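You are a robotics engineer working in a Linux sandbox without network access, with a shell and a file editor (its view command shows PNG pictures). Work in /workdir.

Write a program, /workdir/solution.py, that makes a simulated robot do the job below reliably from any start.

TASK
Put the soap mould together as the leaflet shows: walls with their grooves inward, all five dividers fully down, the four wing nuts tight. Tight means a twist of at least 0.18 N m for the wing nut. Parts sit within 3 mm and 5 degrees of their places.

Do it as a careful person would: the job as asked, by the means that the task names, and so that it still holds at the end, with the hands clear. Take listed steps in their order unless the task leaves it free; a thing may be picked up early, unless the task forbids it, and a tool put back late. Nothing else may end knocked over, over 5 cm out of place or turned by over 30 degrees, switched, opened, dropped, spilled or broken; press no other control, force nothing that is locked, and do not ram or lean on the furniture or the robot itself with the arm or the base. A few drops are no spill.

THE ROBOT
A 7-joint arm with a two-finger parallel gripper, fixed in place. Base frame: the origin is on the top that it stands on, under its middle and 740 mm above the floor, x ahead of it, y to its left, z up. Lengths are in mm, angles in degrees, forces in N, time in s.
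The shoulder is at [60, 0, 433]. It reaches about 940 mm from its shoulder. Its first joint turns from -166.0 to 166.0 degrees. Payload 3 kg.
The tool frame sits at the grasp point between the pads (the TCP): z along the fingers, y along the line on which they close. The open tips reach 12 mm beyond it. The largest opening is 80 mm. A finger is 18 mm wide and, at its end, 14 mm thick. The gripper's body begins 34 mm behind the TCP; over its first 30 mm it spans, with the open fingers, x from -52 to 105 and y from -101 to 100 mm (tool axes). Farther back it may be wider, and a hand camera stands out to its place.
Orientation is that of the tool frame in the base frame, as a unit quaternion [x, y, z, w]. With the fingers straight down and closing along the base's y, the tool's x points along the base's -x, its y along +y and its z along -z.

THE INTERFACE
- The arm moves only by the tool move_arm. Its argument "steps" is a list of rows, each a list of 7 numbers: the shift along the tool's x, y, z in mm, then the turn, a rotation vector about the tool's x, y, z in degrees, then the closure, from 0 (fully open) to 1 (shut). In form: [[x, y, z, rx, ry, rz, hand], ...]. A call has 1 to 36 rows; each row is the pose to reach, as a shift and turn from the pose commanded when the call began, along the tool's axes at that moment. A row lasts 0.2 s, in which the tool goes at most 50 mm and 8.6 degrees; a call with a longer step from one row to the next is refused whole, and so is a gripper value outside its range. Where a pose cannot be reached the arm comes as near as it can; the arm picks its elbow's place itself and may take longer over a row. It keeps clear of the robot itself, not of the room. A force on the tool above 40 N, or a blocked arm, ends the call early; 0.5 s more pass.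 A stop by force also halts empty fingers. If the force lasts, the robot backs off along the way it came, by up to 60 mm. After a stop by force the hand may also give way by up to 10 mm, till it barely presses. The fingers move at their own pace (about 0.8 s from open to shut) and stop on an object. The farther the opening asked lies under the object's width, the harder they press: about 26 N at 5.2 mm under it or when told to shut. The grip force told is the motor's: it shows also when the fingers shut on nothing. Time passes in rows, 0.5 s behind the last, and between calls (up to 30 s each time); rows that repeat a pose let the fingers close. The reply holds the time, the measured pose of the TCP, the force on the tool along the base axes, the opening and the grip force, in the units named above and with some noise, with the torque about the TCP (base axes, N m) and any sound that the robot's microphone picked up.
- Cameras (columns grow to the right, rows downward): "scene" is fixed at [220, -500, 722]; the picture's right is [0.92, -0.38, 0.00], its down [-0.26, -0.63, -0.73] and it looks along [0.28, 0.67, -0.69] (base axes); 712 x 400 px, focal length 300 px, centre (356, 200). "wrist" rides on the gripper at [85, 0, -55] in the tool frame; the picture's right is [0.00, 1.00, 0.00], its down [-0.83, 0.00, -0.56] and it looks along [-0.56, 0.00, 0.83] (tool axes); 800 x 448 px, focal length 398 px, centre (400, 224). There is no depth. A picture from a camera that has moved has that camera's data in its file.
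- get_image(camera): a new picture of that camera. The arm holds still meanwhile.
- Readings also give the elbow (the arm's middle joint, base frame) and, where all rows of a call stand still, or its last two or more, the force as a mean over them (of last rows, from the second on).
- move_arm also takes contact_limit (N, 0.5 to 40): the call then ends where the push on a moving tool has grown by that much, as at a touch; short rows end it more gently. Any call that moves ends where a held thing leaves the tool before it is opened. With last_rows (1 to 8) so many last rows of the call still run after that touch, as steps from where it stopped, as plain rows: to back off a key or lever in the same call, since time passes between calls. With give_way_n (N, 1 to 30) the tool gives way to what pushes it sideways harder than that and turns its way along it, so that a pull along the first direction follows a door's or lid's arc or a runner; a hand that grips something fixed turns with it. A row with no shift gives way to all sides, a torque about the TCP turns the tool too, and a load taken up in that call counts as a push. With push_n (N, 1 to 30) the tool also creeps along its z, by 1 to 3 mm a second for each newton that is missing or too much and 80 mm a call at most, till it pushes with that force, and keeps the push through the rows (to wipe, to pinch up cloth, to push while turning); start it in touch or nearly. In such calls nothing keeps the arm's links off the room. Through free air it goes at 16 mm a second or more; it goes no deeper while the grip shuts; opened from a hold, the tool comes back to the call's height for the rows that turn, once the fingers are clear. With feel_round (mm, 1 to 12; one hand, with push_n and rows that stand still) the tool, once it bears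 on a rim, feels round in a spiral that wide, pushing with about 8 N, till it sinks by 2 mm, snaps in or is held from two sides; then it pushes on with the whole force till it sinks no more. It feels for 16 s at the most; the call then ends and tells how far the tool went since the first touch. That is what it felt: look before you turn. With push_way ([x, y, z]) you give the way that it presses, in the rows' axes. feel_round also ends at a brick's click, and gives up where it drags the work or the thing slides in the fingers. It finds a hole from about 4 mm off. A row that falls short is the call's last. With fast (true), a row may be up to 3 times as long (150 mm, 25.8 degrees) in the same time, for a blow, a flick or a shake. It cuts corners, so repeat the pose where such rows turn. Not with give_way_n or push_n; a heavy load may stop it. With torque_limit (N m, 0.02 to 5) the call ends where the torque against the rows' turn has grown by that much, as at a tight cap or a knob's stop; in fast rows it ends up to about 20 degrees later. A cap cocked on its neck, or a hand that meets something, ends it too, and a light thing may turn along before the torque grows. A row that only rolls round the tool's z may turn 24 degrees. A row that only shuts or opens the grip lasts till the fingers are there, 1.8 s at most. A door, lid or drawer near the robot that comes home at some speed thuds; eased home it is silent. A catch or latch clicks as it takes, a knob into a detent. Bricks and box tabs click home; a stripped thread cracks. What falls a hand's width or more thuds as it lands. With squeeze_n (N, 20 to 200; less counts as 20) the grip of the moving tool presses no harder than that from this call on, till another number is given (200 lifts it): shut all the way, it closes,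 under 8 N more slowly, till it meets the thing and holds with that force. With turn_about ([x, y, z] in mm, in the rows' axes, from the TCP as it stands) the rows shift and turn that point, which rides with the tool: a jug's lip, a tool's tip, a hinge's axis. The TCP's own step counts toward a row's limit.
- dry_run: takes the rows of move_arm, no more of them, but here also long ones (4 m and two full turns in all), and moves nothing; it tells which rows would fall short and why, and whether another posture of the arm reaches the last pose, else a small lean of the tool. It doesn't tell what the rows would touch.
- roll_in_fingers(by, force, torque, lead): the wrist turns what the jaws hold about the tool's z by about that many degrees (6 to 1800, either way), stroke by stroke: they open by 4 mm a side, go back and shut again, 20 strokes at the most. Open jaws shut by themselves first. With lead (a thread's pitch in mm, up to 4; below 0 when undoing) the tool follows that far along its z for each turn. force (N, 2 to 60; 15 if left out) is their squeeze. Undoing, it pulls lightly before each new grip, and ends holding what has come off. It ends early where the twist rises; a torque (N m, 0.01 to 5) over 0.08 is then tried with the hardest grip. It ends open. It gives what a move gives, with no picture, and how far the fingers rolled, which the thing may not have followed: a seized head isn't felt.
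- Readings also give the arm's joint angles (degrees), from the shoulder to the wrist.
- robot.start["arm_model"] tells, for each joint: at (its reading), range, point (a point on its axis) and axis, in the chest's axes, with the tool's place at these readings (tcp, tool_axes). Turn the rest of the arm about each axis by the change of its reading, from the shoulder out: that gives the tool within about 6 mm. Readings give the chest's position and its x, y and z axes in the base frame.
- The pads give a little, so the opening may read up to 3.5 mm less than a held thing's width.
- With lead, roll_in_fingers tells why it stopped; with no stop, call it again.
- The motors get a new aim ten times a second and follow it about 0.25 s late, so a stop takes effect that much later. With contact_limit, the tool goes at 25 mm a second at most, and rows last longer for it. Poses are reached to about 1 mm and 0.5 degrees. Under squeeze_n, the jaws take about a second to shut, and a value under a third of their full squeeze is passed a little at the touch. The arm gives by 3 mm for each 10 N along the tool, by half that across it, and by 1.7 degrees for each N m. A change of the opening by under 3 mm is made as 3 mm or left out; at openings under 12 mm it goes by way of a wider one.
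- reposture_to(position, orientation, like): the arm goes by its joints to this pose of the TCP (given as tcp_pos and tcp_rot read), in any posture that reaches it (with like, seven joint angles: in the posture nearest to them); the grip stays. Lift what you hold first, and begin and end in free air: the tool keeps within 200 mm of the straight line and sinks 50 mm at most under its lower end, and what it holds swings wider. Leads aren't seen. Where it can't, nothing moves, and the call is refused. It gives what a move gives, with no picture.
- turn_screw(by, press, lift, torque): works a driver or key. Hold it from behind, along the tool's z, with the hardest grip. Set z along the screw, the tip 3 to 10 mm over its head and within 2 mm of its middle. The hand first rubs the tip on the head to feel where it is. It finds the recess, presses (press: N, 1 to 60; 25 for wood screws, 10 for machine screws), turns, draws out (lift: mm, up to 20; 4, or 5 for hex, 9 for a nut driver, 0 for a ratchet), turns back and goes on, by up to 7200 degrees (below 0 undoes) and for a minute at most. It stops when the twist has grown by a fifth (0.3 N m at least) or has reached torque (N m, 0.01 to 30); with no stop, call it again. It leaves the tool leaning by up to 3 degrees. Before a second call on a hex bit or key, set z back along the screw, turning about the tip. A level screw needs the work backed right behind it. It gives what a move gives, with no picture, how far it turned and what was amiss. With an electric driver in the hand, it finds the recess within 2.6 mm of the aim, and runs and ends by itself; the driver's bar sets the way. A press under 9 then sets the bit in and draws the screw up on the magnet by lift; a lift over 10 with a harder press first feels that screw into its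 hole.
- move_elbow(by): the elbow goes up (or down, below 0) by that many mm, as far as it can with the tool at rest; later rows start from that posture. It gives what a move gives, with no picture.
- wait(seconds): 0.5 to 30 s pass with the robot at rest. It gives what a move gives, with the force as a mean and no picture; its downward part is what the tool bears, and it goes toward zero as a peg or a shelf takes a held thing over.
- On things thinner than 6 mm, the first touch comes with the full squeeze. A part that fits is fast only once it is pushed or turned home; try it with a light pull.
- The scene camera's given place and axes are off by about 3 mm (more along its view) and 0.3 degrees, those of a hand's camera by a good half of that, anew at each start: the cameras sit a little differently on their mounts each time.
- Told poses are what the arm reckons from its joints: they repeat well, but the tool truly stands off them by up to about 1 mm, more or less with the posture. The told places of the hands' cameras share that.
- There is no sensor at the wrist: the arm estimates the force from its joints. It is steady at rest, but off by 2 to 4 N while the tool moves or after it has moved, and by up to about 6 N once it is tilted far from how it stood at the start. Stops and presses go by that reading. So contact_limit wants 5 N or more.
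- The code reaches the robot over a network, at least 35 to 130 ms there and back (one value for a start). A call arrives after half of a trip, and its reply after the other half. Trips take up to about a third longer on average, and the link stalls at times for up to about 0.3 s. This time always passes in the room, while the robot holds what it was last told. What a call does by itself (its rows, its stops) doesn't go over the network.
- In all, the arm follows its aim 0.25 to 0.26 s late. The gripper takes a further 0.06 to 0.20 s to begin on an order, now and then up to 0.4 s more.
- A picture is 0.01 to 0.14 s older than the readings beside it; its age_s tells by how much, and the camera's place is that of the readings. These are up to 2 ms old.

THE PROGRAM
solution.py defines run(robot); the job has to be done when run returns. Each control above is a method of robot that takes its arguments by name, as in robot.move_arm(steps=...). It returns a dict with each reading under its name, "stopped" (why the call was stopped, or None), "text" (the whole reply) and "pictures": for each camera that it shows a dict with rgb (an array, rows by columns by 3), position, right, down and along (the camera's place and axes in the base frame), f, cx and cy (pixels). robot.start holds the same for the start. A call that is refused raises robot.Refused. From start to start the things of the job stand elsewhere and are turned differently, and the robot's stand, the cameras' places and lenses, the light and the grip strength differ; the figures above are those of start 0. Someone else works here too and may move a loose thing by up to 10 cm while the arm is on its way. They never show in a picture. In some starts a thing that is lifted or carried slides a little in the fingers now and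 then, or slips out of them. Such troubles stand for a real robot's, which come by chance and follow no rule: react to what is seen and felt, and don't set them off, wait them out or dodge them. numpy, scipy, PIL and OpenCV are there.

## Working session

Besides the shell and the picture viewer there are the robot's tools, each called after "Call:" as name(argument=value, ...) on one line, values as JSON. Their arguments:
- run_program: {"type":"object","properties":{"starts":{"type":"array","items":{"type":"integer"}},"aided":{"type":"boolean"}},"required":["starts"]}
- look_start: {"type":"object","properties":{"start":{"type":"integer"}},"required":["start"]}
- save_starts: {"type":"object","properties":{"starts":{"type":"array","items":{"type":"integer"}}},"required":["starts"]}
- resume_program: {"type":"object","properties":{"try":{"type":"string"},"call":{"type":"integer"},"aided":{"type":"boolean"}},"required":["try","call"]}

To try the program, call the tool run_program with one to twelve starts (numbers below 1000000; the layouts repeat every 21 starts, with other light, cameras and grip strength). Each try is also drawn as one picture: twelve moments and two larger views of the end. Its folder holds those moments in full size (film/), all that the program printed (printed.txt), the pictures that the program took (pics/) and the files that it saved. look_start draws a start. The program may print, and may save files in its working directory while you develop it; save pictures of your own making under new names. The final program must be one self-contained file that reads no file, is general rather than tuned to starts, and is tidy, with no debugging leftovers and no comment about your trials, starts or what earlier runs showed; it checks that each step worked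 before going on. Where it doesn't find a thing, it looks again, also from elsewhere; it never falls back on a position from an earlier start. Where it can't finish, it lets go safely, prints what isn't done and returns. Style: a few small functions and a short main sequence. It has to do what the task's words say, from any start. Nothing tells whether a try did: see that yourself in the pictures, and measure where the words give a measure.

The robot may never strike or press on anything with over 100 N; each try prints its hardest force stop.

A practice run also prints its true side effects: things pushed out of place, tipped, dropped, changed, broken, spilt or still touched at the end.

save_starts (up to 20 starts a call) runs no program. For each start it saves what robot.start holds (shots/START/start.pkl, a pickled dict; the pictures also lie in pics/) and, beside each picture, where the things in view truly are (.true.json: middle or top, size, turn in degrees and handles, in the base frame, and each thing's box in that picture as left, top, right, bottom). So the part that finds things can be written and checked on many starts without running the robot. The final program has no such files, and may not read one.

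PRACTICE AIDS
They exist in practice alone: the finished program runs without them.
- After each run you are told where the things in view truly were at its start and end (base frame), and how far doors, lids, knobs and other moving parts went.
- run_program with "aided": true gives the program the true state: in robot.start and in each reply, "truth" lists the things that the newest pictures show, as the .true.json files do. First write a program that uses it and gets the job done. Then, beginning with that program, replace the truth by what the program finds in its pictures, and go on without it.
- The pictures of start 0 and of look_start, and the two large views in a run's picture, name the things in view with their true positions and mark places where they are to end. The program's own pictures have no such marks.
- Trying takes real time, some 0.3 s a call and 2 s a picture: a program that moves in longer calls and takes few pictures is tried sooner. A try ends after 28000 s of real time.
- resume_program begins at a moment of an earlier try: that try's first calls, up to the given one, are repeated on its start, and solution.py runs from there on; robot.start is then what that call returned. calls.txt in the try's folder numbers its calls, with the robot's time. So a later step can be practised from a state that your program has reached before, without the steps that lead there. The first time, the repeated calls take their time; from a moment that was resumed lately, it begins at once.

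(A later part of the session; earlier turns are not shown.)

```bash
cd /workdir; ls runs/056_start109 runs/056_start105; ls runs/056_start109/pics | wc -l; cat runs/056_start109/printed.txt; head -5 runs/056_start109/calls.txt
```

```text
runs/056_start105:
calls.txt
film
film.png
pics
printed.txt
solution.py

runs/056_start109:
calls.txt
film
film.png
pics
printed.txt
solution.py
518
Not done: the long walls, the end walls, the long dividers, the cross dividers, the wing nuts (the long wall does not go in).
1 0.8 s move_arm
2 1.5 s move_arm
3 2.3 s move_arm
4 3.2 s move_arm
5 3.3 s get_image
```

View /workdir/runs/056_start109/film.png

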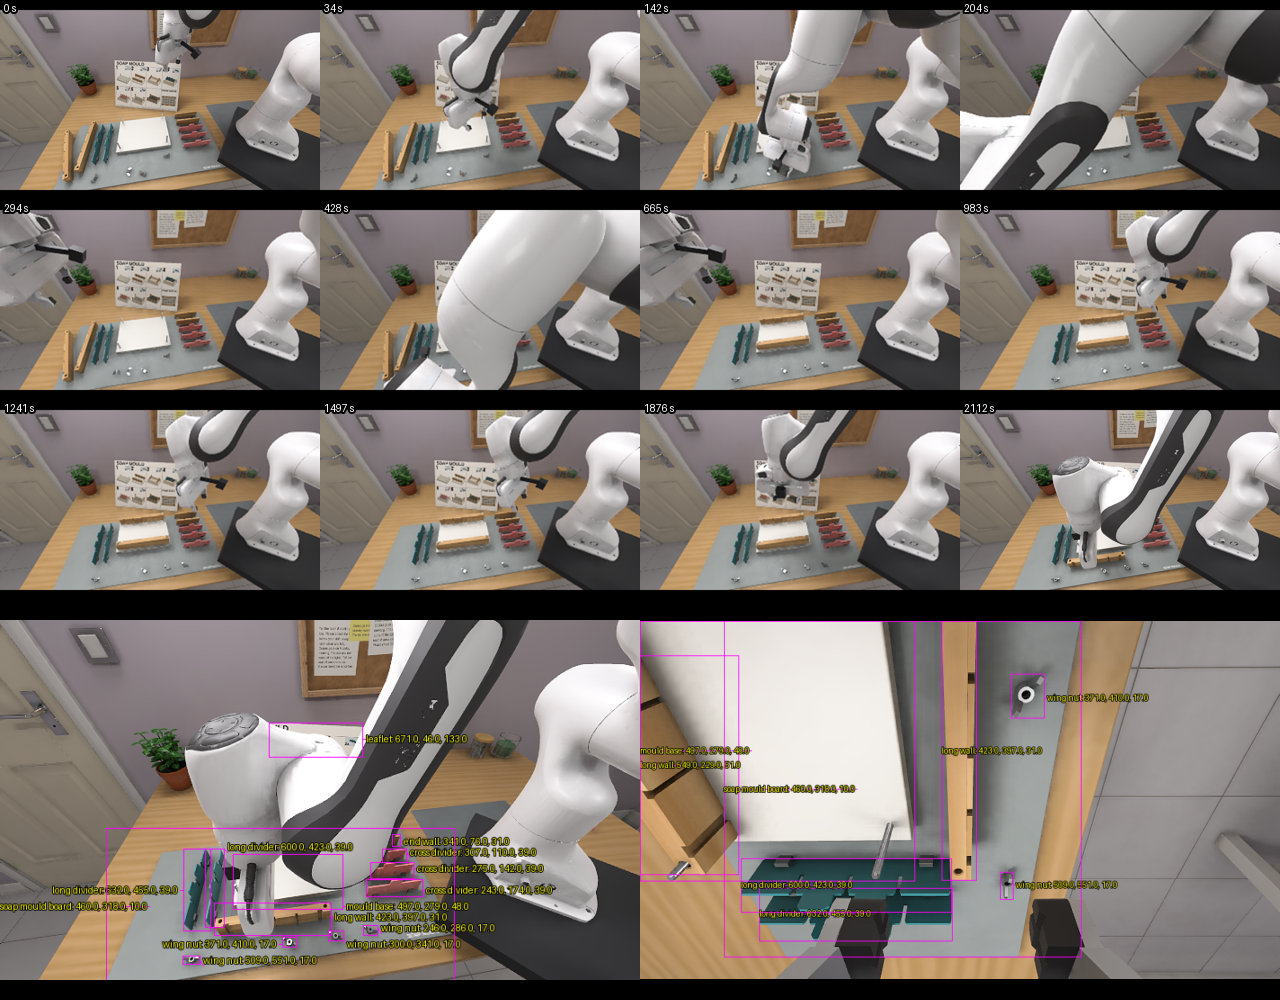

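View /workdir/runs/056_start105/film.png

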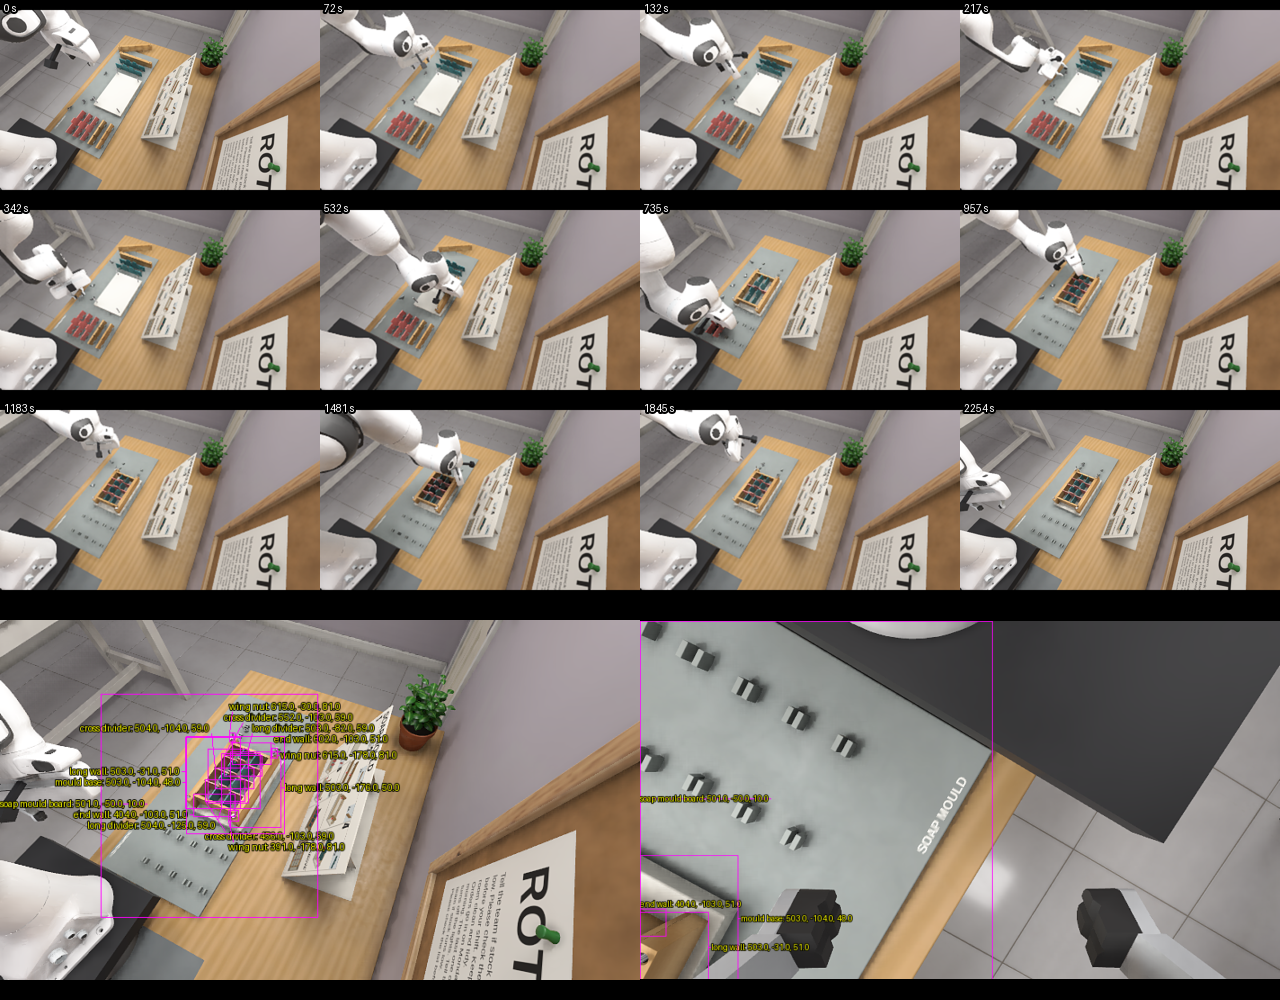

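```bash
cd /workdir; ls runs/056_start109/pics | head -8; ls runs/056_start109/film; cat runs/056_start109/pics/$(ls runs/056_start109/pics | grep json | sed -n 20p); grep get_image runs/056_start109/calls.txt | awk '{printf "%s:%d ", $1,$2}'; cat mont.py
```

```text
000_scene.json
000_scene.png
000_wrist.json
000_wrist.png
005_scene.json
005_scene.png
007_wrist.json
007_wrist.png
00_0s.png
01_34s.png
02_142s.png
03_204s.png
04_294s.png
05_428s.png
06_665s.png
07_983s.png
08_1241s.png
09_1497s.png
10_1876s.png
11_2112s.png
{"position": [436.9, 529.8, 196.5], "right": [0.8651, -0.5015, 0.0002], "down": [-0.4096, -0.7064, 0.5773], "along": [-0.2894, -0.4995, -0.8166], "f": 397.8, "cx": 400.0, "cy": 224.0, "age_s": 0.113}5:3 7:5 9:8 11:10 13:12 15:13 17:15 21:23 23:27 25:29 28:34 30:67 33:73 36:77 39:84 41:109 44:116 47:120 53:136 71:178 74:184 76:188 78:193 82:199 85:204 91:220 107:247 110:254 113:258 118:269 131:288 133:290 135:292 137:294 139:295 142:302 144:306 146:308 149:313 151:345 155:354 157:357 161:365 176:390 179:396 182:400 184:405 188:414 190:418 194:427 211:463 214:469 216:472 218:477 221:483 223:486 227:493 243:520 246:526 250:536 254:546 271:581 274:586 277:591 282:605 289:619 291:622 297:632 300:639 312:659 314:661 316:663 318:664 320:666 324:674 326:678 328:680 331:685 333:717 337:726 340:729 342:732 344:747 347:754 350:764 352:765 354:780 357:786 359:791 361:793 364:821 368:828 370:830 372:833 375:841 377:844 379:877 382:883 387:894 390:901 393:909 395:913 401:924 403:926 405:928 407:930 409:932 412:939 414:943 416:945 419:950 421:982 424:990 426:992 428:995 430:1011 433:1017 435:1021 437:1022 439:1037 442:1043 444:1048 446:1050 449:1078 453:1086 455:1088 457:1090 460:1098 462:1102 464:1134 467:1140 469:1142 471:1147 474:1153 476:1156 478:1161 481:1167 483:1169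 489:1180 491:1182 493:1185 495:1187 497:1189 501:1197 503:1200 505:1203 508:1208 510:1240 514:1249 516:1251 518:1254 520:1269 523:1276 525:1279 527:1281 529:1296 532:1304 535:1313 537:1315 539:1341 543:1348 546:1351 548:1354 551:1362 553:1366 555:1399 558:1405 563:1416 565:1421 567:1425 569:1429 575:1438 577:1441 579:1442 581:1444 583:1446 586:1452 588:1456 590:1459 593:1465 595:1497 599:1506 601:1508 603:1510 605:1525 608:1531 610:1535 612:1537 614:1551 617:1559 620:1567 622:1570 625:1596 629:1603 632:1606 634:1608 637:1616 639:1619 641:1652 644:1658 646:1660 648:1665 651:1671 653:1674 655:1679 658:1685 660:1688 666:1696 668:1698 670:1700 672:1701 674:1703 678:1711 680:1715 682:1717 685:1722 687:1754 690:1762 692:1764 694:1766 696:1781 699:1789 702:1795 704:1797 706:1809 709:1816 712:1825 714:1828 717:1854 721:1862 724:1865 726:1867 729:1873 731:1876 733:1909 737:1917 741:1927 745:1941 748:1949 750:1952 752:1957 755:1963 759:1974 762:1981 766:1989 772:2000 784:2014 790:2021 798:2030 806:2040 812:2047 820:2057 827:2066 833:2074 841:2083 848:2092 853:2101 import sys
from PIL import Image
out=sys.argv[1]; cols=int(sys.argv[2]); sc=float(sys.argv[3]); fs=sys.argv[4:]
ims=[Image.open(f).convert('RGB') for f in fs]
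ims=[i.resize((int(i.width*sc),int(i.height*sc)),Image.LANCZOS) for i in ims]
w=max(i.width for i in ims); h=max(i.height for i in ims)
im=Image.new('RGB',(w*cols,h*((len(ims)+cols-1)//cols)))
for k,i in enumerate(ims): im.paste(i,((k%cols)*w,(k//cols)*h))
im.save(out)
```

```bash
cd /workdir; P=runs/056_start109/pics; python mont.py pics/a.png 3 0.66 $P/274_wrist.png $P/277_wrist.png $P/282_wrist.png $P/289_wrist.png $P/291_wrist.png $P/297_wrist.png $P/300_wrist.png $P/312_wrist.png $P/314_*.png $P/316_wrist.png $P/318_wrist.png $P/320_wrist.png
```

```text
Traceback (most recent call last):
  File "/workdir/mont.py", line 4, in <module>
    ims=[Image.open(f).convert('RGB') for f in fs]
         ~~~~~~~~~~^^^
FileNotFoundError: [Errno 2] No such file or directory: 'runs/056_start109/pics/274_wrist.png'
```

View /workdir/pics/a.png

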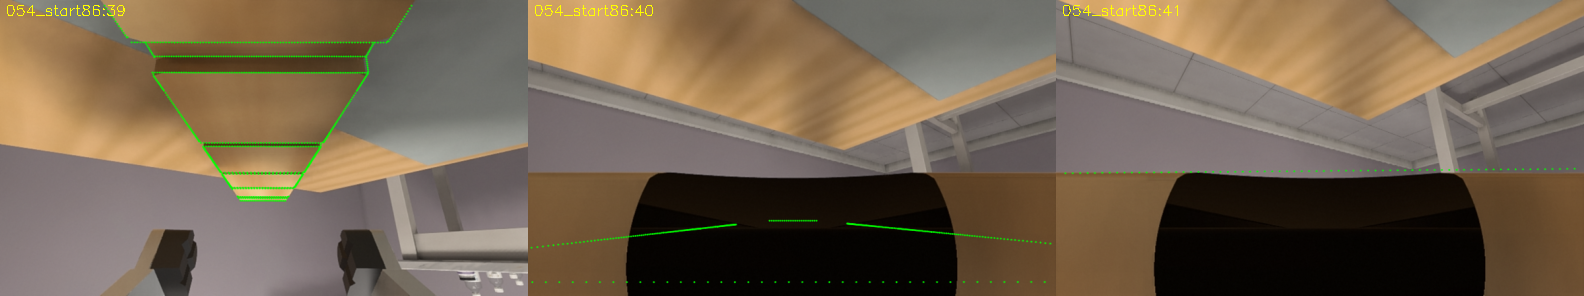

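```bash
cd /workdir; ls runs/056_start109/pics | grep png | tr '\n' ' ' | sed 's/_wrist.png//g; s/_scene.png/s/g'; echo; ls runs/056_start105/pics | grep png | tr '\n' ' ' | sed 's/_wrist.png//g; s/_scene.png/s/g'
```

```text
000s 000 005s 007 010 012 014 017 019 024 027 029 033 036 040 043 047 050 054 057 065 087 091 093 096 100 104 111 129 132 135 141 155 157 159 162 164 167 169 171 175 178 182 184 189 205 208 211 214 218 220 225 243 246 248 251 254 256 260 277 280 285 289 307 310 313 319 326 328 335 338 350 352 354 357 359 363 365 367 370 373 377 380 382 384 387 391 393 395 398 400 402 406 410 412 414 417 419 422 425 430 433 436 438 445 447 449 451 453 456 458 460 463 466 469 471 473 475 478 480 482 485 488 490 492 495 499 501 503 507 509 511 514 516 518 522 524 526 529 531 537 539 541 543 545 549 551 553 556 559 563 565 567 569 572 574 576 578 581 585 587 589 593 596 598 601 603 606 609 614 616 618 620 626 628 630 632 634 637 639 641 644 647 651 653 655 657 660 662 664 666 669 672 674 678 682 685 687 690 692 694 697 699 701 704 706 709 712 714 720 722 724 726 728 732 734 736 739 741 744 746 748 751 754 757 759 761 764 767 769 772 776 779 781 784 787 789 793 797 801 804 806 808 811 815 819 823 829 841 847 855 863 869 877 884 890 899 906 911 
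000s 000 005s 007 010 012 014 017 019 023 026 028 032 035 039 042 045 047 051 056 075 079 081 086 1006 1008 1010 1012 1014 1017 1019 1021 1024 1027 1031 1035 1037 1041 1046 1050 1053 1055 1058 1060 1062 1065 106 1073 1076 1078 1080 1082 1085 1087 1089 1092 1094 1096 110 112 115 119 122 127 143 148 151 156 159 162 167 183 186 188 193 211 215 217 219 222 225 229 245 250 254 261 278 282 284 290 297 299 306 309 317 319 325 329 337 339 346 349 356 358 365 369 376 378 386 390 397 399 405 409 416 418 423 426 434 436 443 446 454 456 465 467 470 472 476 487 496 556 559 562 565 570 579 587 648 652 655 658 663 671 673 675 677 679 682 684 686 689 692 695 698 701 706 709 711 715 719 723 726 729 733 737 740 742 744 746 748 752 757 761 770 777 834 837 843 845 847 849 851 854 856 858 861 865 869 872 874 878 882 886 890 894 896 898 901 904 911 913 915 917 919 922 924 926 929 931 937 939 941 943 945 949 951 953 956 958 962 964 966 971 976 979 982 987 991 995 
```

```bash
cd /workdir; cat > mp.py <<'EOF'
import sys,glob,cv2,numpy as np
run=sys.argv[1]; cols=int(sys.argv[2]); sc=float(sys.argv[3]); ims=[]
for n in sys.argv[4:]:
    f=sorted(glob.glob(f'runs/{run}/pics/{int(n):03d}_*.png'))[-1]; im=cv2.resize(cv2.imread(f),(int(800*sc),int(448*sc)),interpolation=cv2.INTER_AREA)
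    cv2.putText(im,n,(4,16),0,0.55,(0,255,255),1); ims.append(im)
while len(ims)%cols: ims.append(ims[0]*0)
cv2.imwrite('pics/a.png',np.vstack([np.hstack(ims[i:i+cols]) for i in range(0,len(ims),cols)]))
EOF
python mp.py 056_start109 3 0.66 307 310 313 319 326 328 335 338 350 352 354 357
```

```text
(no output)
```

View /workdir/pics/a.png

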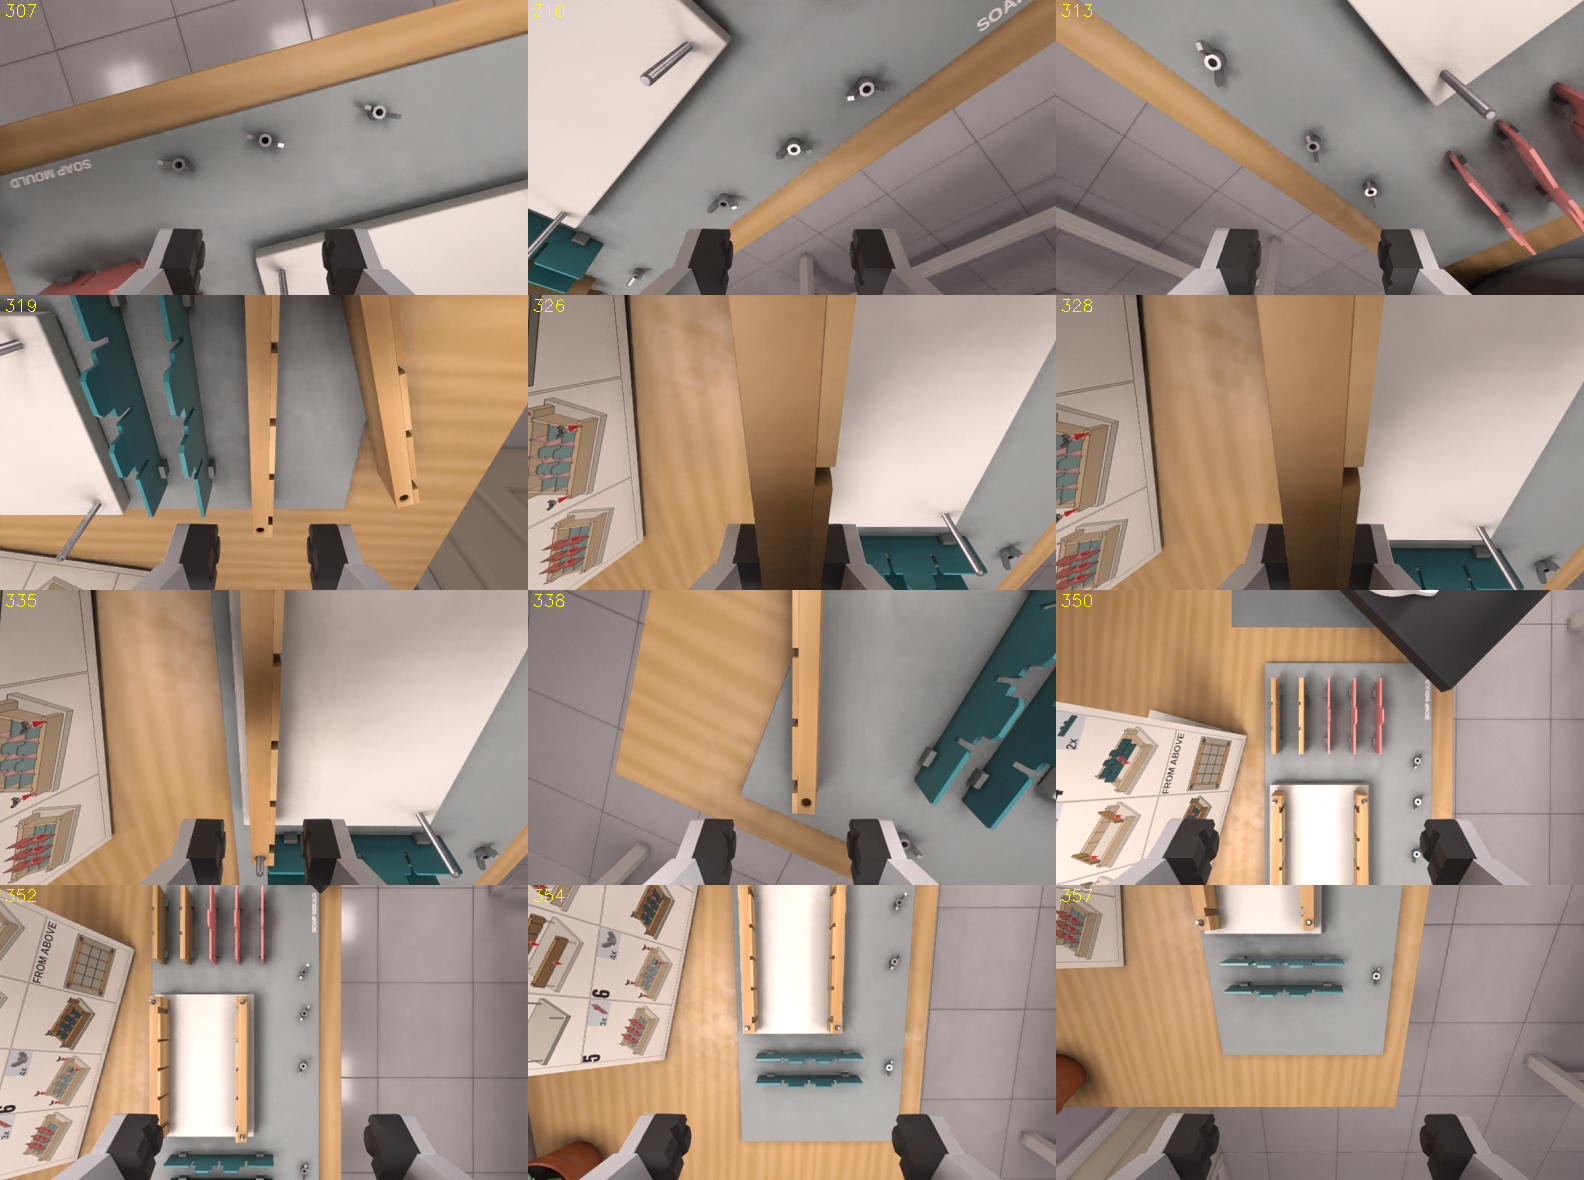

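```bash
cd /workdir; python mp.py 056_start109 3 0.66 352 359 363 365 367 373 377 380 382 391 393 406 410 412 414; sed -n 298,314p runs/056_start109/calls.txt
```

```text
298 635.0 s move_arm
299 639.0 s move_arm
300 639.1 s get_image
301 639.9 s move_arm
302 645.0 s move_arm
303 646.1 s move_arm
304 648.2 s move_arm
305 652.4 s move_arm
306 652.9 s move_arm
307 653.9 s move_arm
308 654.6 s move_arm
309 656.0 s move_arm
310 657.5 s move_arm
311 659.7 s move_arm
312 659.8 s get_image
313 661.8 s move_arm
314 661.8 s get_image
```

View /workdir/pics/a.png

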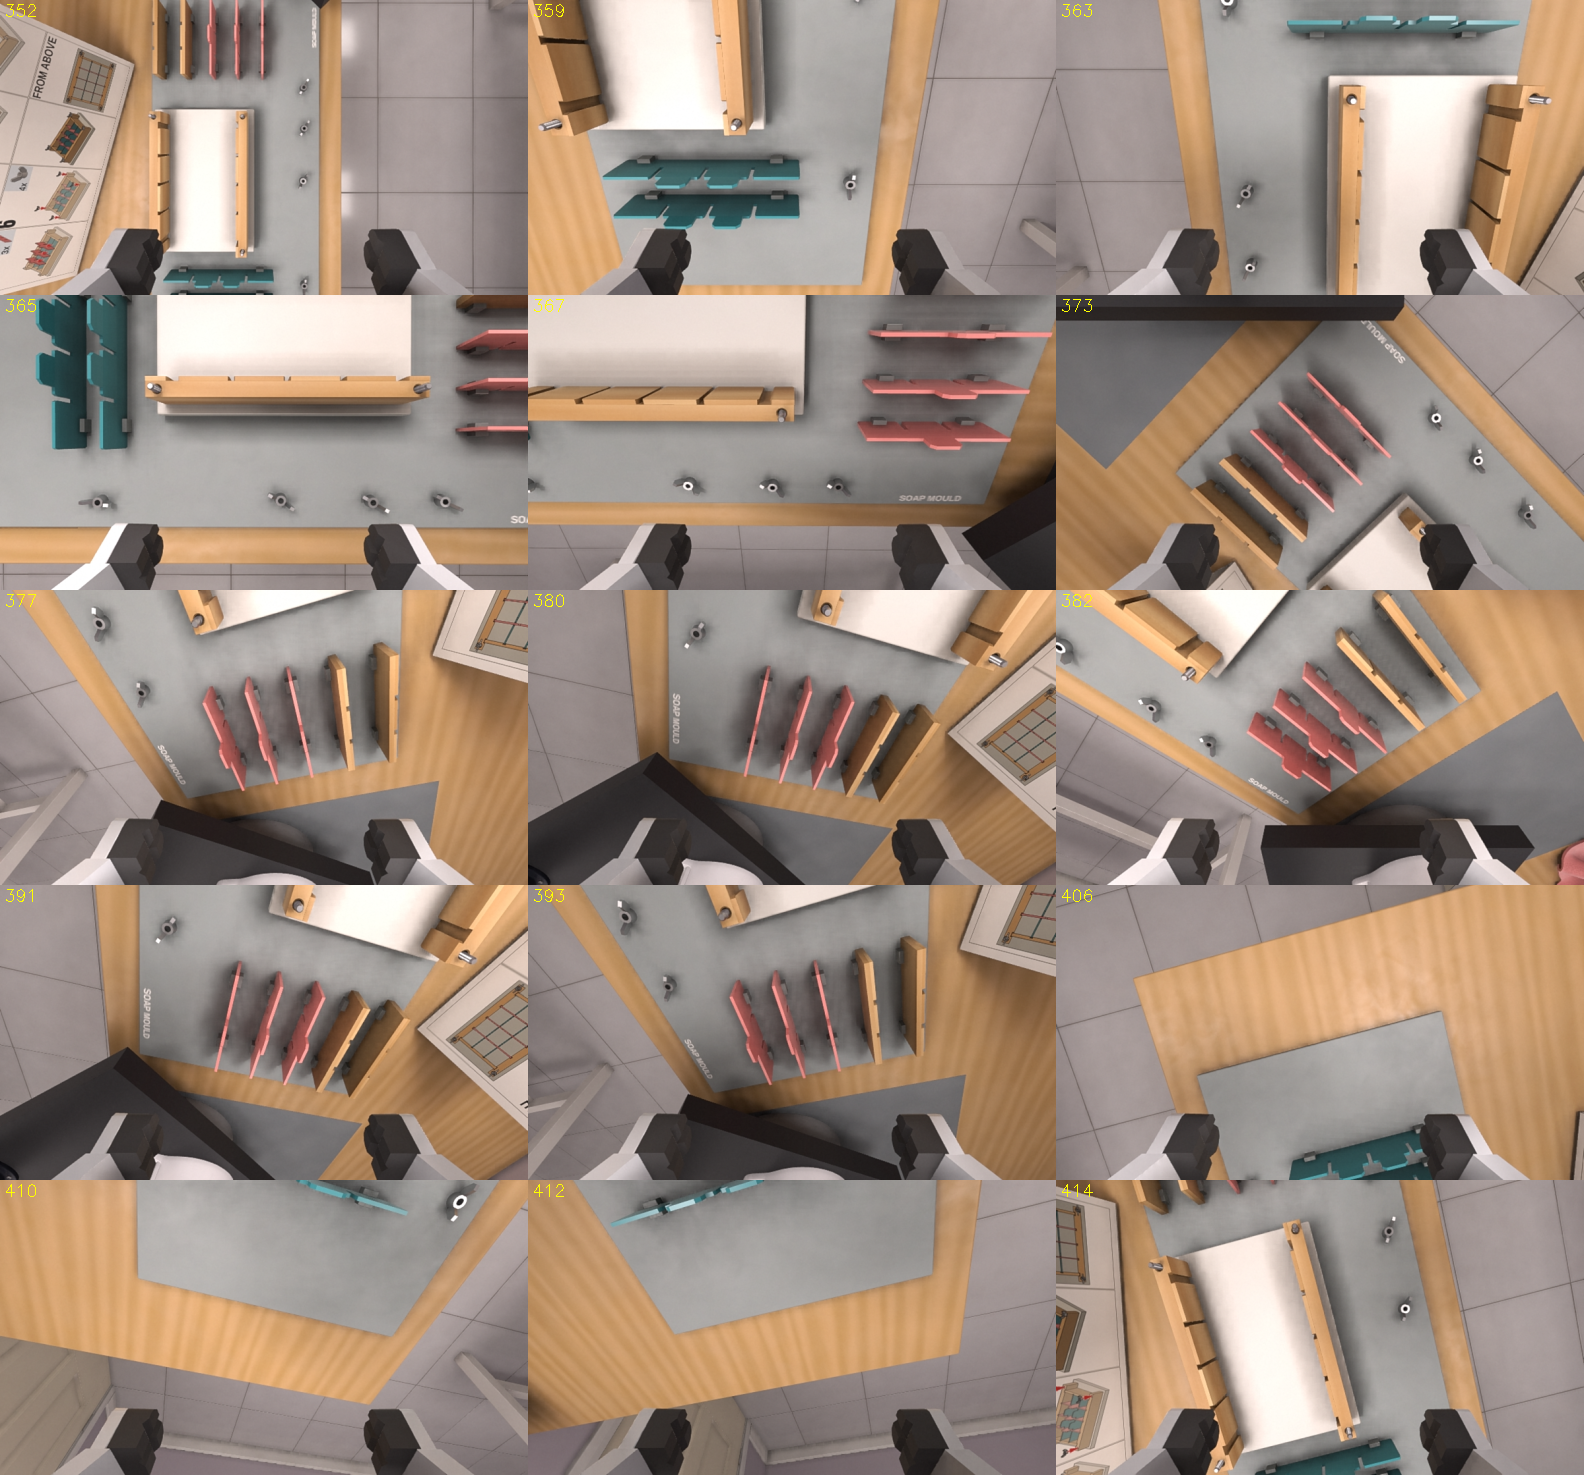

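```bash
cd /workdir; cat src/ee_survey.py
```

```text
# ---------------------------------------------------------------- looking over the bench

def base_poses(views, centre, radius, ahead, others=()):
    """Poses at which the pictures may show the base, with its x axis about along ahead, and their supports."""
    found = candidates(BASE, [shift(z=BOARD_TOP + BASE_HEIGHT)], None, views, centre, radius, 6, others,
                       slack=(8, 8, 0.3, 0.05, 0.05, 3))
    return [(base.pose @ turn(z=180 * (base.pose[:2, 0] @ ahead(base.middle[:2]) < 0)), score) for base, score in found]


def find_base(bench):
    """Finds the base from high over the table; the board under it and the leaflet behind it follow from that."""
    arm = bench.arm
    arm.go(lifted(arm.pose, 400))
    side, views = bearing(arm.pose[:3, 3]), [arm.overlook()]
    eye = carry(shift(*SHOULDER) @ turn(z=side), (440, 0, 540))
    for yaw, lean in ((0, 0), (60, 25), (-60, 25), (0, 25)):
        if arm.reaches(arm.facing(eye, 0, side + yaw, lean)):
            arm.travel(arm.facing(eye, 0, side + yaw, lean), 380)
            views.append(arm.look())
        pose, score = base_poses(views, np.array([400.0, 0.0]), 600, lambda place: place - SHOULDER)[0]
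        log("base", score, as_row(pose))
        if score > 0.45:
            bench.base, bench.board = Thing(BASE, pose), pose @ shift(z=-BASE_HEIGHT)
            bench.leaflet = [Thing(LEAFLET, bench.board @ shift(0, -148, -BOARD_TOP) @ turn(x=29.5))]
            return
    raise Trouble("the base of the mould is not to be seen")


def follow_base(bench, views, held=()):
    """Finds the base anew near where it was."""
    ahead = bench.base.pose[:2, 0]
    poses = [pose for pose, _ in base_poses(views, bench.base.middle, 130, lambda _: ahead, bench.loose + list(held))]
    score = bench.refit_mould(views, held, poses + [bench.base.pose])
    log("follow", score, as_row(bench.base.pose))
    if score < 0.35:
        raise Trouble("the base of the mould is not where it was")


def overview(bench):
    """Pictures of the whole board from high up, and of its middle from closer by."""
    arm, views = bench.arm, []
    high = [(x, y, 480, 0, lean) for x, y, lean in ((-220, 0, 0), (-60, 110, 0), (130, 0, 10), (300, 90, 25))]
    close = [(150, 120, 270, 0, 20), (60, 100, 270, 180, 15), (20, 120, 270, 90, 0),
             (-120, 120, 270, 90, 25), (-60, 90, 270, -60, 10)]
    for x, y, away, yaw, lean in high + close:
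        pose = arm.facing(carry(bench.board, (x, y, BASE_HEIGHT)), away, heading(bench.board) + yaw, lean)
        if arm.reaches(pose) and bench.room(pose, 80) > 10:
            arm.travel(pose, max(380 if away > 300 else 190, bench.cruise))
            views.append(arm.look())
    return views


def colour_clues(bench, kind, views):
    """For each picture a map: 1 where it shows the kind's colour on no known thing, below 0 where it shows no part."""
    twins = [thing for thing in bench.things if any(other.shape is thing.shape and other.hue == kind.hue for other in KINDS)]
    maps = []
    for view in views:
        hues = {hue: likeness(view.light ** (1 / GAMMA), hue) > 0.3 for hue in {other.hue for other in KINDS}}
        fresh = hues[kind.hue] * view.unhidden(twins, 3)
        if kind.is_wall:  # the table is of wood, too
            fresh *= 1 - view.unhidden([Thing(BOARD, bench.board)], 1)
        maps.append(cv2.GaussianBlur(fresh - ~np.any(list(hues.values()), axis=0) * view.unhidden(), (0, 0), 1.5))
    return maps


def fits_in(bench, part, depth):
    """Is the part near the board, not yet known, and inside nothing else by more than depth?"""
    nearby = (abs(carry(inv(bench.board), part.middle) - (0, 55, 0)) < (450, 220, 150)).all()
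    return nearby and not any(norm(part.middle - other.middle) < 5 or overlap(part, other, depth) for other in bench.things)


def best_first(rated):
    return sorted(rated, key=lambda entry: -entry[1] - 0.2 * entry[2] - 0.02 * entry[0].pose[2, 2])


def weighed(found, views, maps):
    """Parts with their supports, less where the pictures show no part there, and the share that has their colour."""
    clues = [mean_clue(carry(part.pose, part.shape.body), views, maps) for part, _ in found]
    return best_first([(part, score + clue.clip(None, 0).mean(), clue.clip(0, None).mean())
                       for (part, score), clue in zip(found, clues)])


def resting_parts(bench, kind, views, rests, earlier=()):
    """What may be missing parts: where they were earlier, and wherever they may rest in one of these ways."""
    found = candidates(kind.shape, rests, kind.hue, views, bench.board[:3, 3], 500, 3 * bench.missing(kind) + 2,
                       bench.things, flips=(0, 180) if kind.is_wall else (0,))
    earlier = [part for part in earlier if part.shape is kind.shape]
    found += ranked(earlier, views, (2, 2, 1, 1, 1, 1), bench.things, (3, 2, 1.5))
    return weighed(found, views, colour_clues(bench, kind, views))


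def find_standing(bench, kind, views, earlier):
    """Takes in the parts that plainly stand upright; returns the doubtful ones."""
    doubtful = []
    for part, score, colour in resting_parts(bench, kind, views, [shift(z=BOARD_TOP)], earlier):
        if bench.missing(kind) and score > 0.35 and fits_in(bench, part, 1):
            sure = tilt(part.pose) < 8 and score > (0.48 if colour > 0.3 else 0.58)
            log("found" if sure else "doubt", kind.name, colour, score, round(tilt(part.pose)), carry(inv(bench.board), part.middle).round())
            (bench.loose if sure else doubtful).append(part)
    return doubtful


def coloured_spots(bench, kind, views):
    """The places over the board where the pictures best show the kind's colour on no known thing."""
    spots = carry(bench.board, box(range(-420, 421, 6), range(-150, 280, 6), range(0, 100, 6)))
    clues = mean_clue(spots, views, colour_clues(bench, kind, views))
    return spots[clues > max(0.55, np.sort(clues)[-600])]


def searched(bench, kind, poses, close, views, maps):
    """Fits a part to the close pictures from these poses of its middle and, while in doubt, from poses round the best."""
    random, found, middle = np.random.default_rng(0), [], shift(*kind.shape.middle)
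    turns = [turn(x=roll) @ turn(z=flip) for roll in (0, 180) for flip in (0, 180)] if kind.is_wall else [turn()]
    for _ in range(4):
        guesses = [Thing(kind.shape, pose @ turned @ inv(middle)) for pose in poses for turned in turns]
        fits = ranked(guesses, close, (4, 4, 4, 10, 3, 3), bench.things, (9, 6, 4, 3, 2, 2, 1.5))
        found = best_first(found + [entry for entry in weighed(fits, views, maps) if fits_in(bench, entry[0], 3)])
        log("fits", [(round(float(s), 2), round(float(c), 2), round(tilt(g.pose)), *carry(inv(bench.board), g.middle).round().tolist()) for g, s, c in found[:8:2]])
        if found and found[0][1] > 0.55:
            break
        poses = [part.pose @ middle @ twist(random.normal(size=6) * (5, 5, 5, 10, 4, 5))
                 for part, _, _ in found[:4] for _ in range(8 // len(turns))]
    return found


def find_fallen(bench, kind, views, doubtful, earlier):
    """Looks closely for a missing part in any pose, where the pictures show its outline or its colour."""
    rests = [turn(x=90), turn(x=-90)] + [turn(y=90), turn(y=-90)] * kind.is_wall
    found = resting_parts(bench, kind, views, [resting(kind.shape, rest) for rest in rests], doubtful)
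    likely = [part for part, score, _ in found if score > 0.35 and fits_in(bench, part, 3)][:4]
    spots = coloured_spots(bench, kind, views)
    places = [part.middle for part in likely[:1]]
    if len(spots) > 40 and all(norm(np.median(spots, axis=0)[:2] - place[:2]) > 70 for place in places):
        places.append(np.median(spots, axis=0))
    log("places", kind.name, len(spots), len(likely), [carry(inv(bench.board), place).round() for place in places])
    unsure, bench.unsure = bench.unsure, bench.unsure + likely[:1]
    close = [view for place in places for view in bench.look_round(place, 310, 5 - len(places))]
    if not close:
        return False
    for view in close: log("close", view=view, things=bench.things)
    maps, middle = colour_clues(bench, kind, views + close), shift(*kind.shape.middle)
    poses = [shift(z=drop) @ part.pose @ middle for part in likely for drop in (0, -4, -8)]
    poses += [part.pose @ turn(x=roll) @ middle for part in earlier if part.shape is kind.shape for roll in (0, 5, -5)]
    poses += covering_poses(kind.shape, spots, views + close, maps)[:8] if len(spots) > 40 else []
    found = searched(bench, kind, poses, close, views + close, maps)
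    best = [part for part, score, _ in found if score > 0.42][:1]
    for part in best: log("fallen", kind.name, round(tilt(part.pose)), carry(inv(bench.board), part.middle).round(), view=close[0], things=bench.things + best)
    bench.loose += best
    bench.unsure = unsure + [part for part, _, colour in found[:1] if not best and colour > 0.5]
    return bool(best)


def find_nuts(bench, views, earlier):
    """Takes in the nuts that the pictures plainly show; if some are missing, it looks closely where they may be."""
    wanted, doubtful = len(STUDS) - sum(shape is NUT for shape, _ in bench.seated), []
    others = bench.things + bench.leaflet + bench.racks
    for spot, _ in specks(views, carry(bench.board, (0, 80, 0)), 460, BOARD_TOP + 5, others, 12):
        if len(bench.nuts) < wanted:
            nut, score = fit_nut(spot, views, bench.things)
            log("speck", score, carry(inv(bench.board), spot), nut and tilt(nut.pose))
            if score > 0.3 and not any(overlap(nut, other) for other in bench.things):
                (bench.loose if score > 0.5 else doubtful).append(nut)
    for nut in [thing for thing in earlier if thing.shape is NUT] + doubtful:
        if len(bench.nuts) < wanted and is_clear(nut, bench.nuts, 0) and look_at_nut(bench, nut):
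            bench.loose += [nut] * is_clear(nut, bench.nuts, -1)


def adjust(bench, views, by_fingers):
    """Fits all walls and dividers, the base and the pictures' poses to each other; returns the camera's mount."""
    parts = [part for part in bench.things[1:] if part.shape is not NUT]
    bench.base.pose = shift(*bench.base.pose[:2, 3], BOARD_TOP + BASE_HEIGHT) @ turn(z=heading(bench.base.pose))
    slacks = [(4, 4, 2 if by_fingers else 0.3, 0.05, 0.05, 1.5)] + [(2, 2, 2, 1, 0.5, 1)] * len(parts)
    mount = calibrate(views, [bench.base] + parts, slacks, by_fingers)
    rise = shift(z=BOARD_TOP + BASE_HEIGHT - bench.base.pose[2, 3])
    for thing in [bench.base] + parts:
        thing.pose = rise @ thing.pose
    for view in views:
        view.tool = rise @ view.tool
    return mount


def survey(bench):
    """Finds out afresh where everything is, and how the camera sits on the hand."""
    bench.arm.jaws(80)
    first = bench.base is None
    if first:
        find_base(bench)
    views, earlier = overview(bench), bench.loose + bench.unsure
    bench.loose, bench.unsure = [], []
    follow_base(bench, views)
    adjust(bench, views, False)
    doubtful = [part for kind in KINDS[::-1] if bench.missing(kind) for part in find_standing(bench, kind, views, earlier)]
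    bench.arm.mount = adjust(bench, views, True)
    log("mount", as_row(inv(bench.arm.told_mount) @ bench.arm.mount), as_row(bench.base.pose))
    if first:
        bench.board = bench.base.pose @ shift(z=-BASE_HEIGHT)
    for kind in KINDS[::-1]:
        while bench.missing(kind) and find_fallen(bench, kind, views, doubtful, earlier):
            pass
    bench.racks = bench.racks or [Thing(RACK, part.pose @ shift(side * kind.rack)) for kind in KINDS for side in (-1, 1)
                                  for part in bench.loose if part.shape is kind.shape and kind.rack and tilt(part.pose) < 10]
    find_nuts(bench, views, earlier)
```

```bash
cd /workdir; python mp.py 056_start109 3 0.66 784 789 793 797 801 804 806 808 811 815 819 823 829 841 847 899 906 911; cat src/e_bench.py
```

```text
# ---------------------------------------------------------------- what stands where

def block(xs, ys, zs):
    """The edges and the solid of a box."""
    rim = [(xs[0], ys[0]), (xs[1], ys[0]), (xs[1], ys[1]), (xs[0], ys[1])]
    return prism(layer(rim, 2, zs[0]), layer(rim, 2, zs[1])), box(xs, ys, zs)


def blocks(*boxes, spacing=8.0):
    lines, solids = zip(*[block(*sides) for sides in boxes])
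    return Shape(sum(lines, []), solids, spacing=spacing)


HAND = blocks(((-22, 22), (-101, 101), (-110, -34)), ((-52, -22), (-18, 18), (-80, -37)),
              ((72, 95), (-21, 21), (-82, -48)), ((22, 106), (-21, 21), (-90, -62)),
              ((-45, 45), (-45, 45), (-250, -100)), ((-30, 30), (-90, 0), (-150, -110)))
JAWS = {side: blocks(((-9, 9), (0, side * 14), (-12, 12)), ((-10, 10), (side * 8, side * 20), (-24, -12)),
                     ((-11, 11), (side * 8, side * 26), (-34, -24)), spacing=3) for side in (-1, 1)}
PLINTH = Thing(blocks(((-150, 152), (-140, 220), (0, 102)), ((-100, 135), (-95, 95), (100, 400)), spacing=12), np.eye(4))
WRIST = blocks(((-65, 65),) * 3, spacing=15)
BOARD = blocks(((-360, 360), (-105, 215), (-BOARD_TOP, 0)))
RACK = blocks(((-7, 7), (-9, 9), (0, 12)), spacing=4)
LEAFLET = blocks(((-290, 290), (-200, 0), (0, 320)), spacing=12)


class Kind:
    """A sort of part.

    entry: the height over the base where it enters; seats: its poses on the base; spots: where (x, z) to grip its faces;
    holds: for taking it when it has fallen, the axis to close along, the width there and the points to grip;
    rack: how far from its middle its rack holds it; ledge (dividers): how far off the middle the wall along it stands.
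    """

    def __init__(self, name, shape, hue, thickness, entry, seats, spots, holds, rack=None, ledge=None):
        self.name, self.shape, self.hue, self.thickness, self.entry = name, shape, hue, thickness, entry
        self.seats, self.spots, self.rack, self.ledge = seats, spots, rack, ledge
        self.holds, self.is_wall = holds + [(1, thickness, [(x, 0, z) for x, z in spots])], ledge is None


KINDS = [
    Kind("long wall", LONG_WALL, 35, 18, STUD_HEIGHT, [turn(z=yaw) @ shift(y=-WALL_Y) for yaw in (0, 180)],
         [(x, z) for x in (0, 24, -24, 48, -48, 72, -72) for z in (35, 40)],
         [(2, WALL_HEIGHT, box(range(-108, 109, 24), (0,), (22.5,)))]),
    Kind("end wall", END_WALL, 35, 8, WALL_HEIGHT, [turn(z=yaw) @ shift(y=-END_X) for yaw in (90, -90)],
         [(x, 37) for x in (0, 15, -15, 35, -35, 52, -52)],
         [(2, WALL_HEIGHT, box((0, 15, -15, 35, -35, 52, -52), (0,), (22.5,)))], 45),
    Kind("long divider", LONG_DIVIDER, 187, 3, WALL_HEIGHT, [shift(y=y) for y in (-LONG_Y, LONG_Y)],
         [(0, 37), (24, 50), (-24, 50), (68, 37), (-68, 37)],
         [(0, 28, box((24, -24), (0,), (55,))), (2, 61, box((24, -24), (0,), (30.5,))),
          (2, 44, box((72, -72), (0,), (22,)))], 71, STUD_Y),
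    Kind("cross divider", CROSS_DIVIDER, 358, 3, WALL_HEIGHT, [shift(x) @ turn(z=90) for x in (0, CROSS_X, -CROSS_X)],
         [(0, 50), (43, 37), (-43, 37)],
         [(0, 28, [(0, 0, 55)]), (2, 61, [(0, 0, 30.5)]), (2, 44, box((43, -43), (0,), (22,)))], 45, END_X + 1),
]


def distance(first, second):
    """About how far two things are apart."""
    relative = inv(second.pose) @ first.pose
    return min(second.shape.depth(carry(relative, first.shape.probes)).min(),
               first.shape.depth(carry(inv(relative), second.shape.probes)).min())


def near(first, second, margin):
    """Do the things' bounding boxes come within margin of each other?"""
    (low, high), (other_low, other_high) = first.bounds, second.bounds
    return (low < other_high + margin).all() and (other_low < high + margin).all()


def overlap(first, second, depth=1.0):
    return near(first, second, 0) and distance(first, second) < -depth


def is_clear(thing, others, margin):
    return all(not near(thing, other, margin) or distance(thing, other) > margin for other in others)


class Held:
    """The shape in the fingers, and the tool's pose on it: as it was taken, and as last measured."""

    def __init__(self, shape, grip):
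        self.shape, self.taken, self.grip = shape, grip, grip


class Bench:
    """The base, the parts on it and the loose ones."""

    def __init__(self, arm):
        self.arm, self.base, self.board, self.held = arm, None, None, None
        self.seated, self.loose, self.unsure, self.leaflet, self.racks = [], [], [], [], []
        self.muddled, self.trouble = True, None

    @property
    def mould(self):
        return [self.base] + [Thing(shape, self.base.pose @ pose) for shape, pose in self.seated]

    @property
    def things(self):
        return self.mould + self.loose

    @property
    def nuts(self):
        return [thing for thing in self.loose if thing.shape is NUT]

    @property
    def cruise(self):
        """A height at which the tool passes over everything on the board."""
        tops = [thing.bounds[1][2] for thing in self.loose + self.unsure]
        return max([CRUISE] + [top + 90 for top in tops if top > 100])

    def admits(self, *poses):
        """Can the tool go through these poses, with the wrist clear of everything at the last one?"""
        if not self.arm.reaches(*poses):
            return False
        joints = self.arm.chain.solve(poses[-1]) if tilt(poses[-1] @ DOWN) > 40 else None
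        if joints is None:
            return tilt(poses[-1] @ DOWN) <= 40
        wrist = Thing(WRIST, shift(*self.arm.chain.forward(joints)[1][5]))
        return wrist.bounds[0][2] > 25 and is_clear(wrist, [*self.things, *self.leaflet, PLINTH], 10)

    def room(self, tool, opening, but=None, also=(), margin=15):
        """How far the hand stays from everything; its fingers may touch the thing given as but."""
        fingers = [Thing(JAWS[side], tool @ shift(y=side * opening / 2)) for side in (-1, 1)]
        hand = Thing(HAND, tool)
        least = min(margin, hand.bounds[0][2] - BOARD_TOP)
        things = [*self.things, *self.unsure, *self.leaflet, *self.racks, *also, PLINTH]
        for piece, thing in itertools.product([hand] + fingers, things):
            if least > 0 and (piece is hand or thing is not but) and near(piece, thing, least):
                least = min(least, distance(piece, thing))
        return least

    def look_round(self, target, distance, count, but=None):
        """Pictures of target from different sides, as many as can be had up to count."""
        arm, views, others = self.arm, [], [thing for thing in self.things if thing is not but]
        poses = [arm.facing(target, distance, yaw, lean) for yaw in range(0, 360, 30) for lean in (5, 20, 35)]
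        while poses and len(views) < count:
            def merit(pose):
                eye = (pose @ arm.mount)[:3, 3]
                apart = min([0.7 * distance] + [norm(eye - view.camera[:3, 3]) for view in views])
                return 300 * apart / distance - gap(arm.aim, pose) / 10 + eye[2] / distance * 100
            pose = poses.pop(int(np.argmax([merit(pose) for pose in poses])))
            line = np.linspace(target + (0, 0, 3), (pose @ arm.mount)[:3, 3], 60)
            hidden = any(thing.shape.depth(carry(inv(thing.pose), line)).min() < 2 for thing in others)
            if (distance > 300 or not hidden) and self.room(pose, 80) > 12 and arm.reaches(lifted(pose, CRUISE), pose):
                arm.travel(pose, self.cruise)
                views.append(arm.look())
        return views

    def free_seats(self, kind):
        taken = [pose[:2, 3] for shape, pose in self.seated if shape is kind.shape]
        return [seat for seat in kind.seats if all(norm(seat[:2, 3] - place) > 10 for place in taken)]

    def missing(self, kind):
        return len(self.free_seats(kind)) - sum(thing.shape is kind.shape for thing in self.loose)

    def refit_mould(self, views, held=(), poses=None, slack=(2, 2, 0.5, 0.05, 0.05, 1)):
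        """Fits the base with its walls and dividers, from each of the poses; returns the best support."""
        shape = Assembly([(BASE, np.eye(4))] + [member for member in self.seated if member[0] is not NUT])
        guesses = [Thing(shape, pose) for pose in poses or [self.base.pose]]
        whole, score = ranked(guesses, views, slack, self.loose + list(held))[0]
        self.base.pose = whole.pose
        return score


class Assembly:
    """Shapes at poses, taken as one shape."""

    def __init__(self, members):
        self.members = members
        self.corners = np.vstack([carry(pose, shape.corners) for shape, pose in members])

    def outline(self, eye):
        outlines = [(shape.outline(carry(inv(pose), eye)), pose) for shape, pose in self.members]
        return (np.vstack([carry(pose, points) for (points, _), pose in outlines]),
                np.vstack([tangents @ pose[:3, :3].T for (_, tangents), pose in outlines]))

    def hides(self, points, eye, skin=0.15):
        hidden = np.zeros(len(points), bool)
        for shape, pose in self.members:
            hidden[~hidden] = shape.hides(carry(inv(pose), points[~hidden]), carry(inv(pose), eye), skin)
        return hidden
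```

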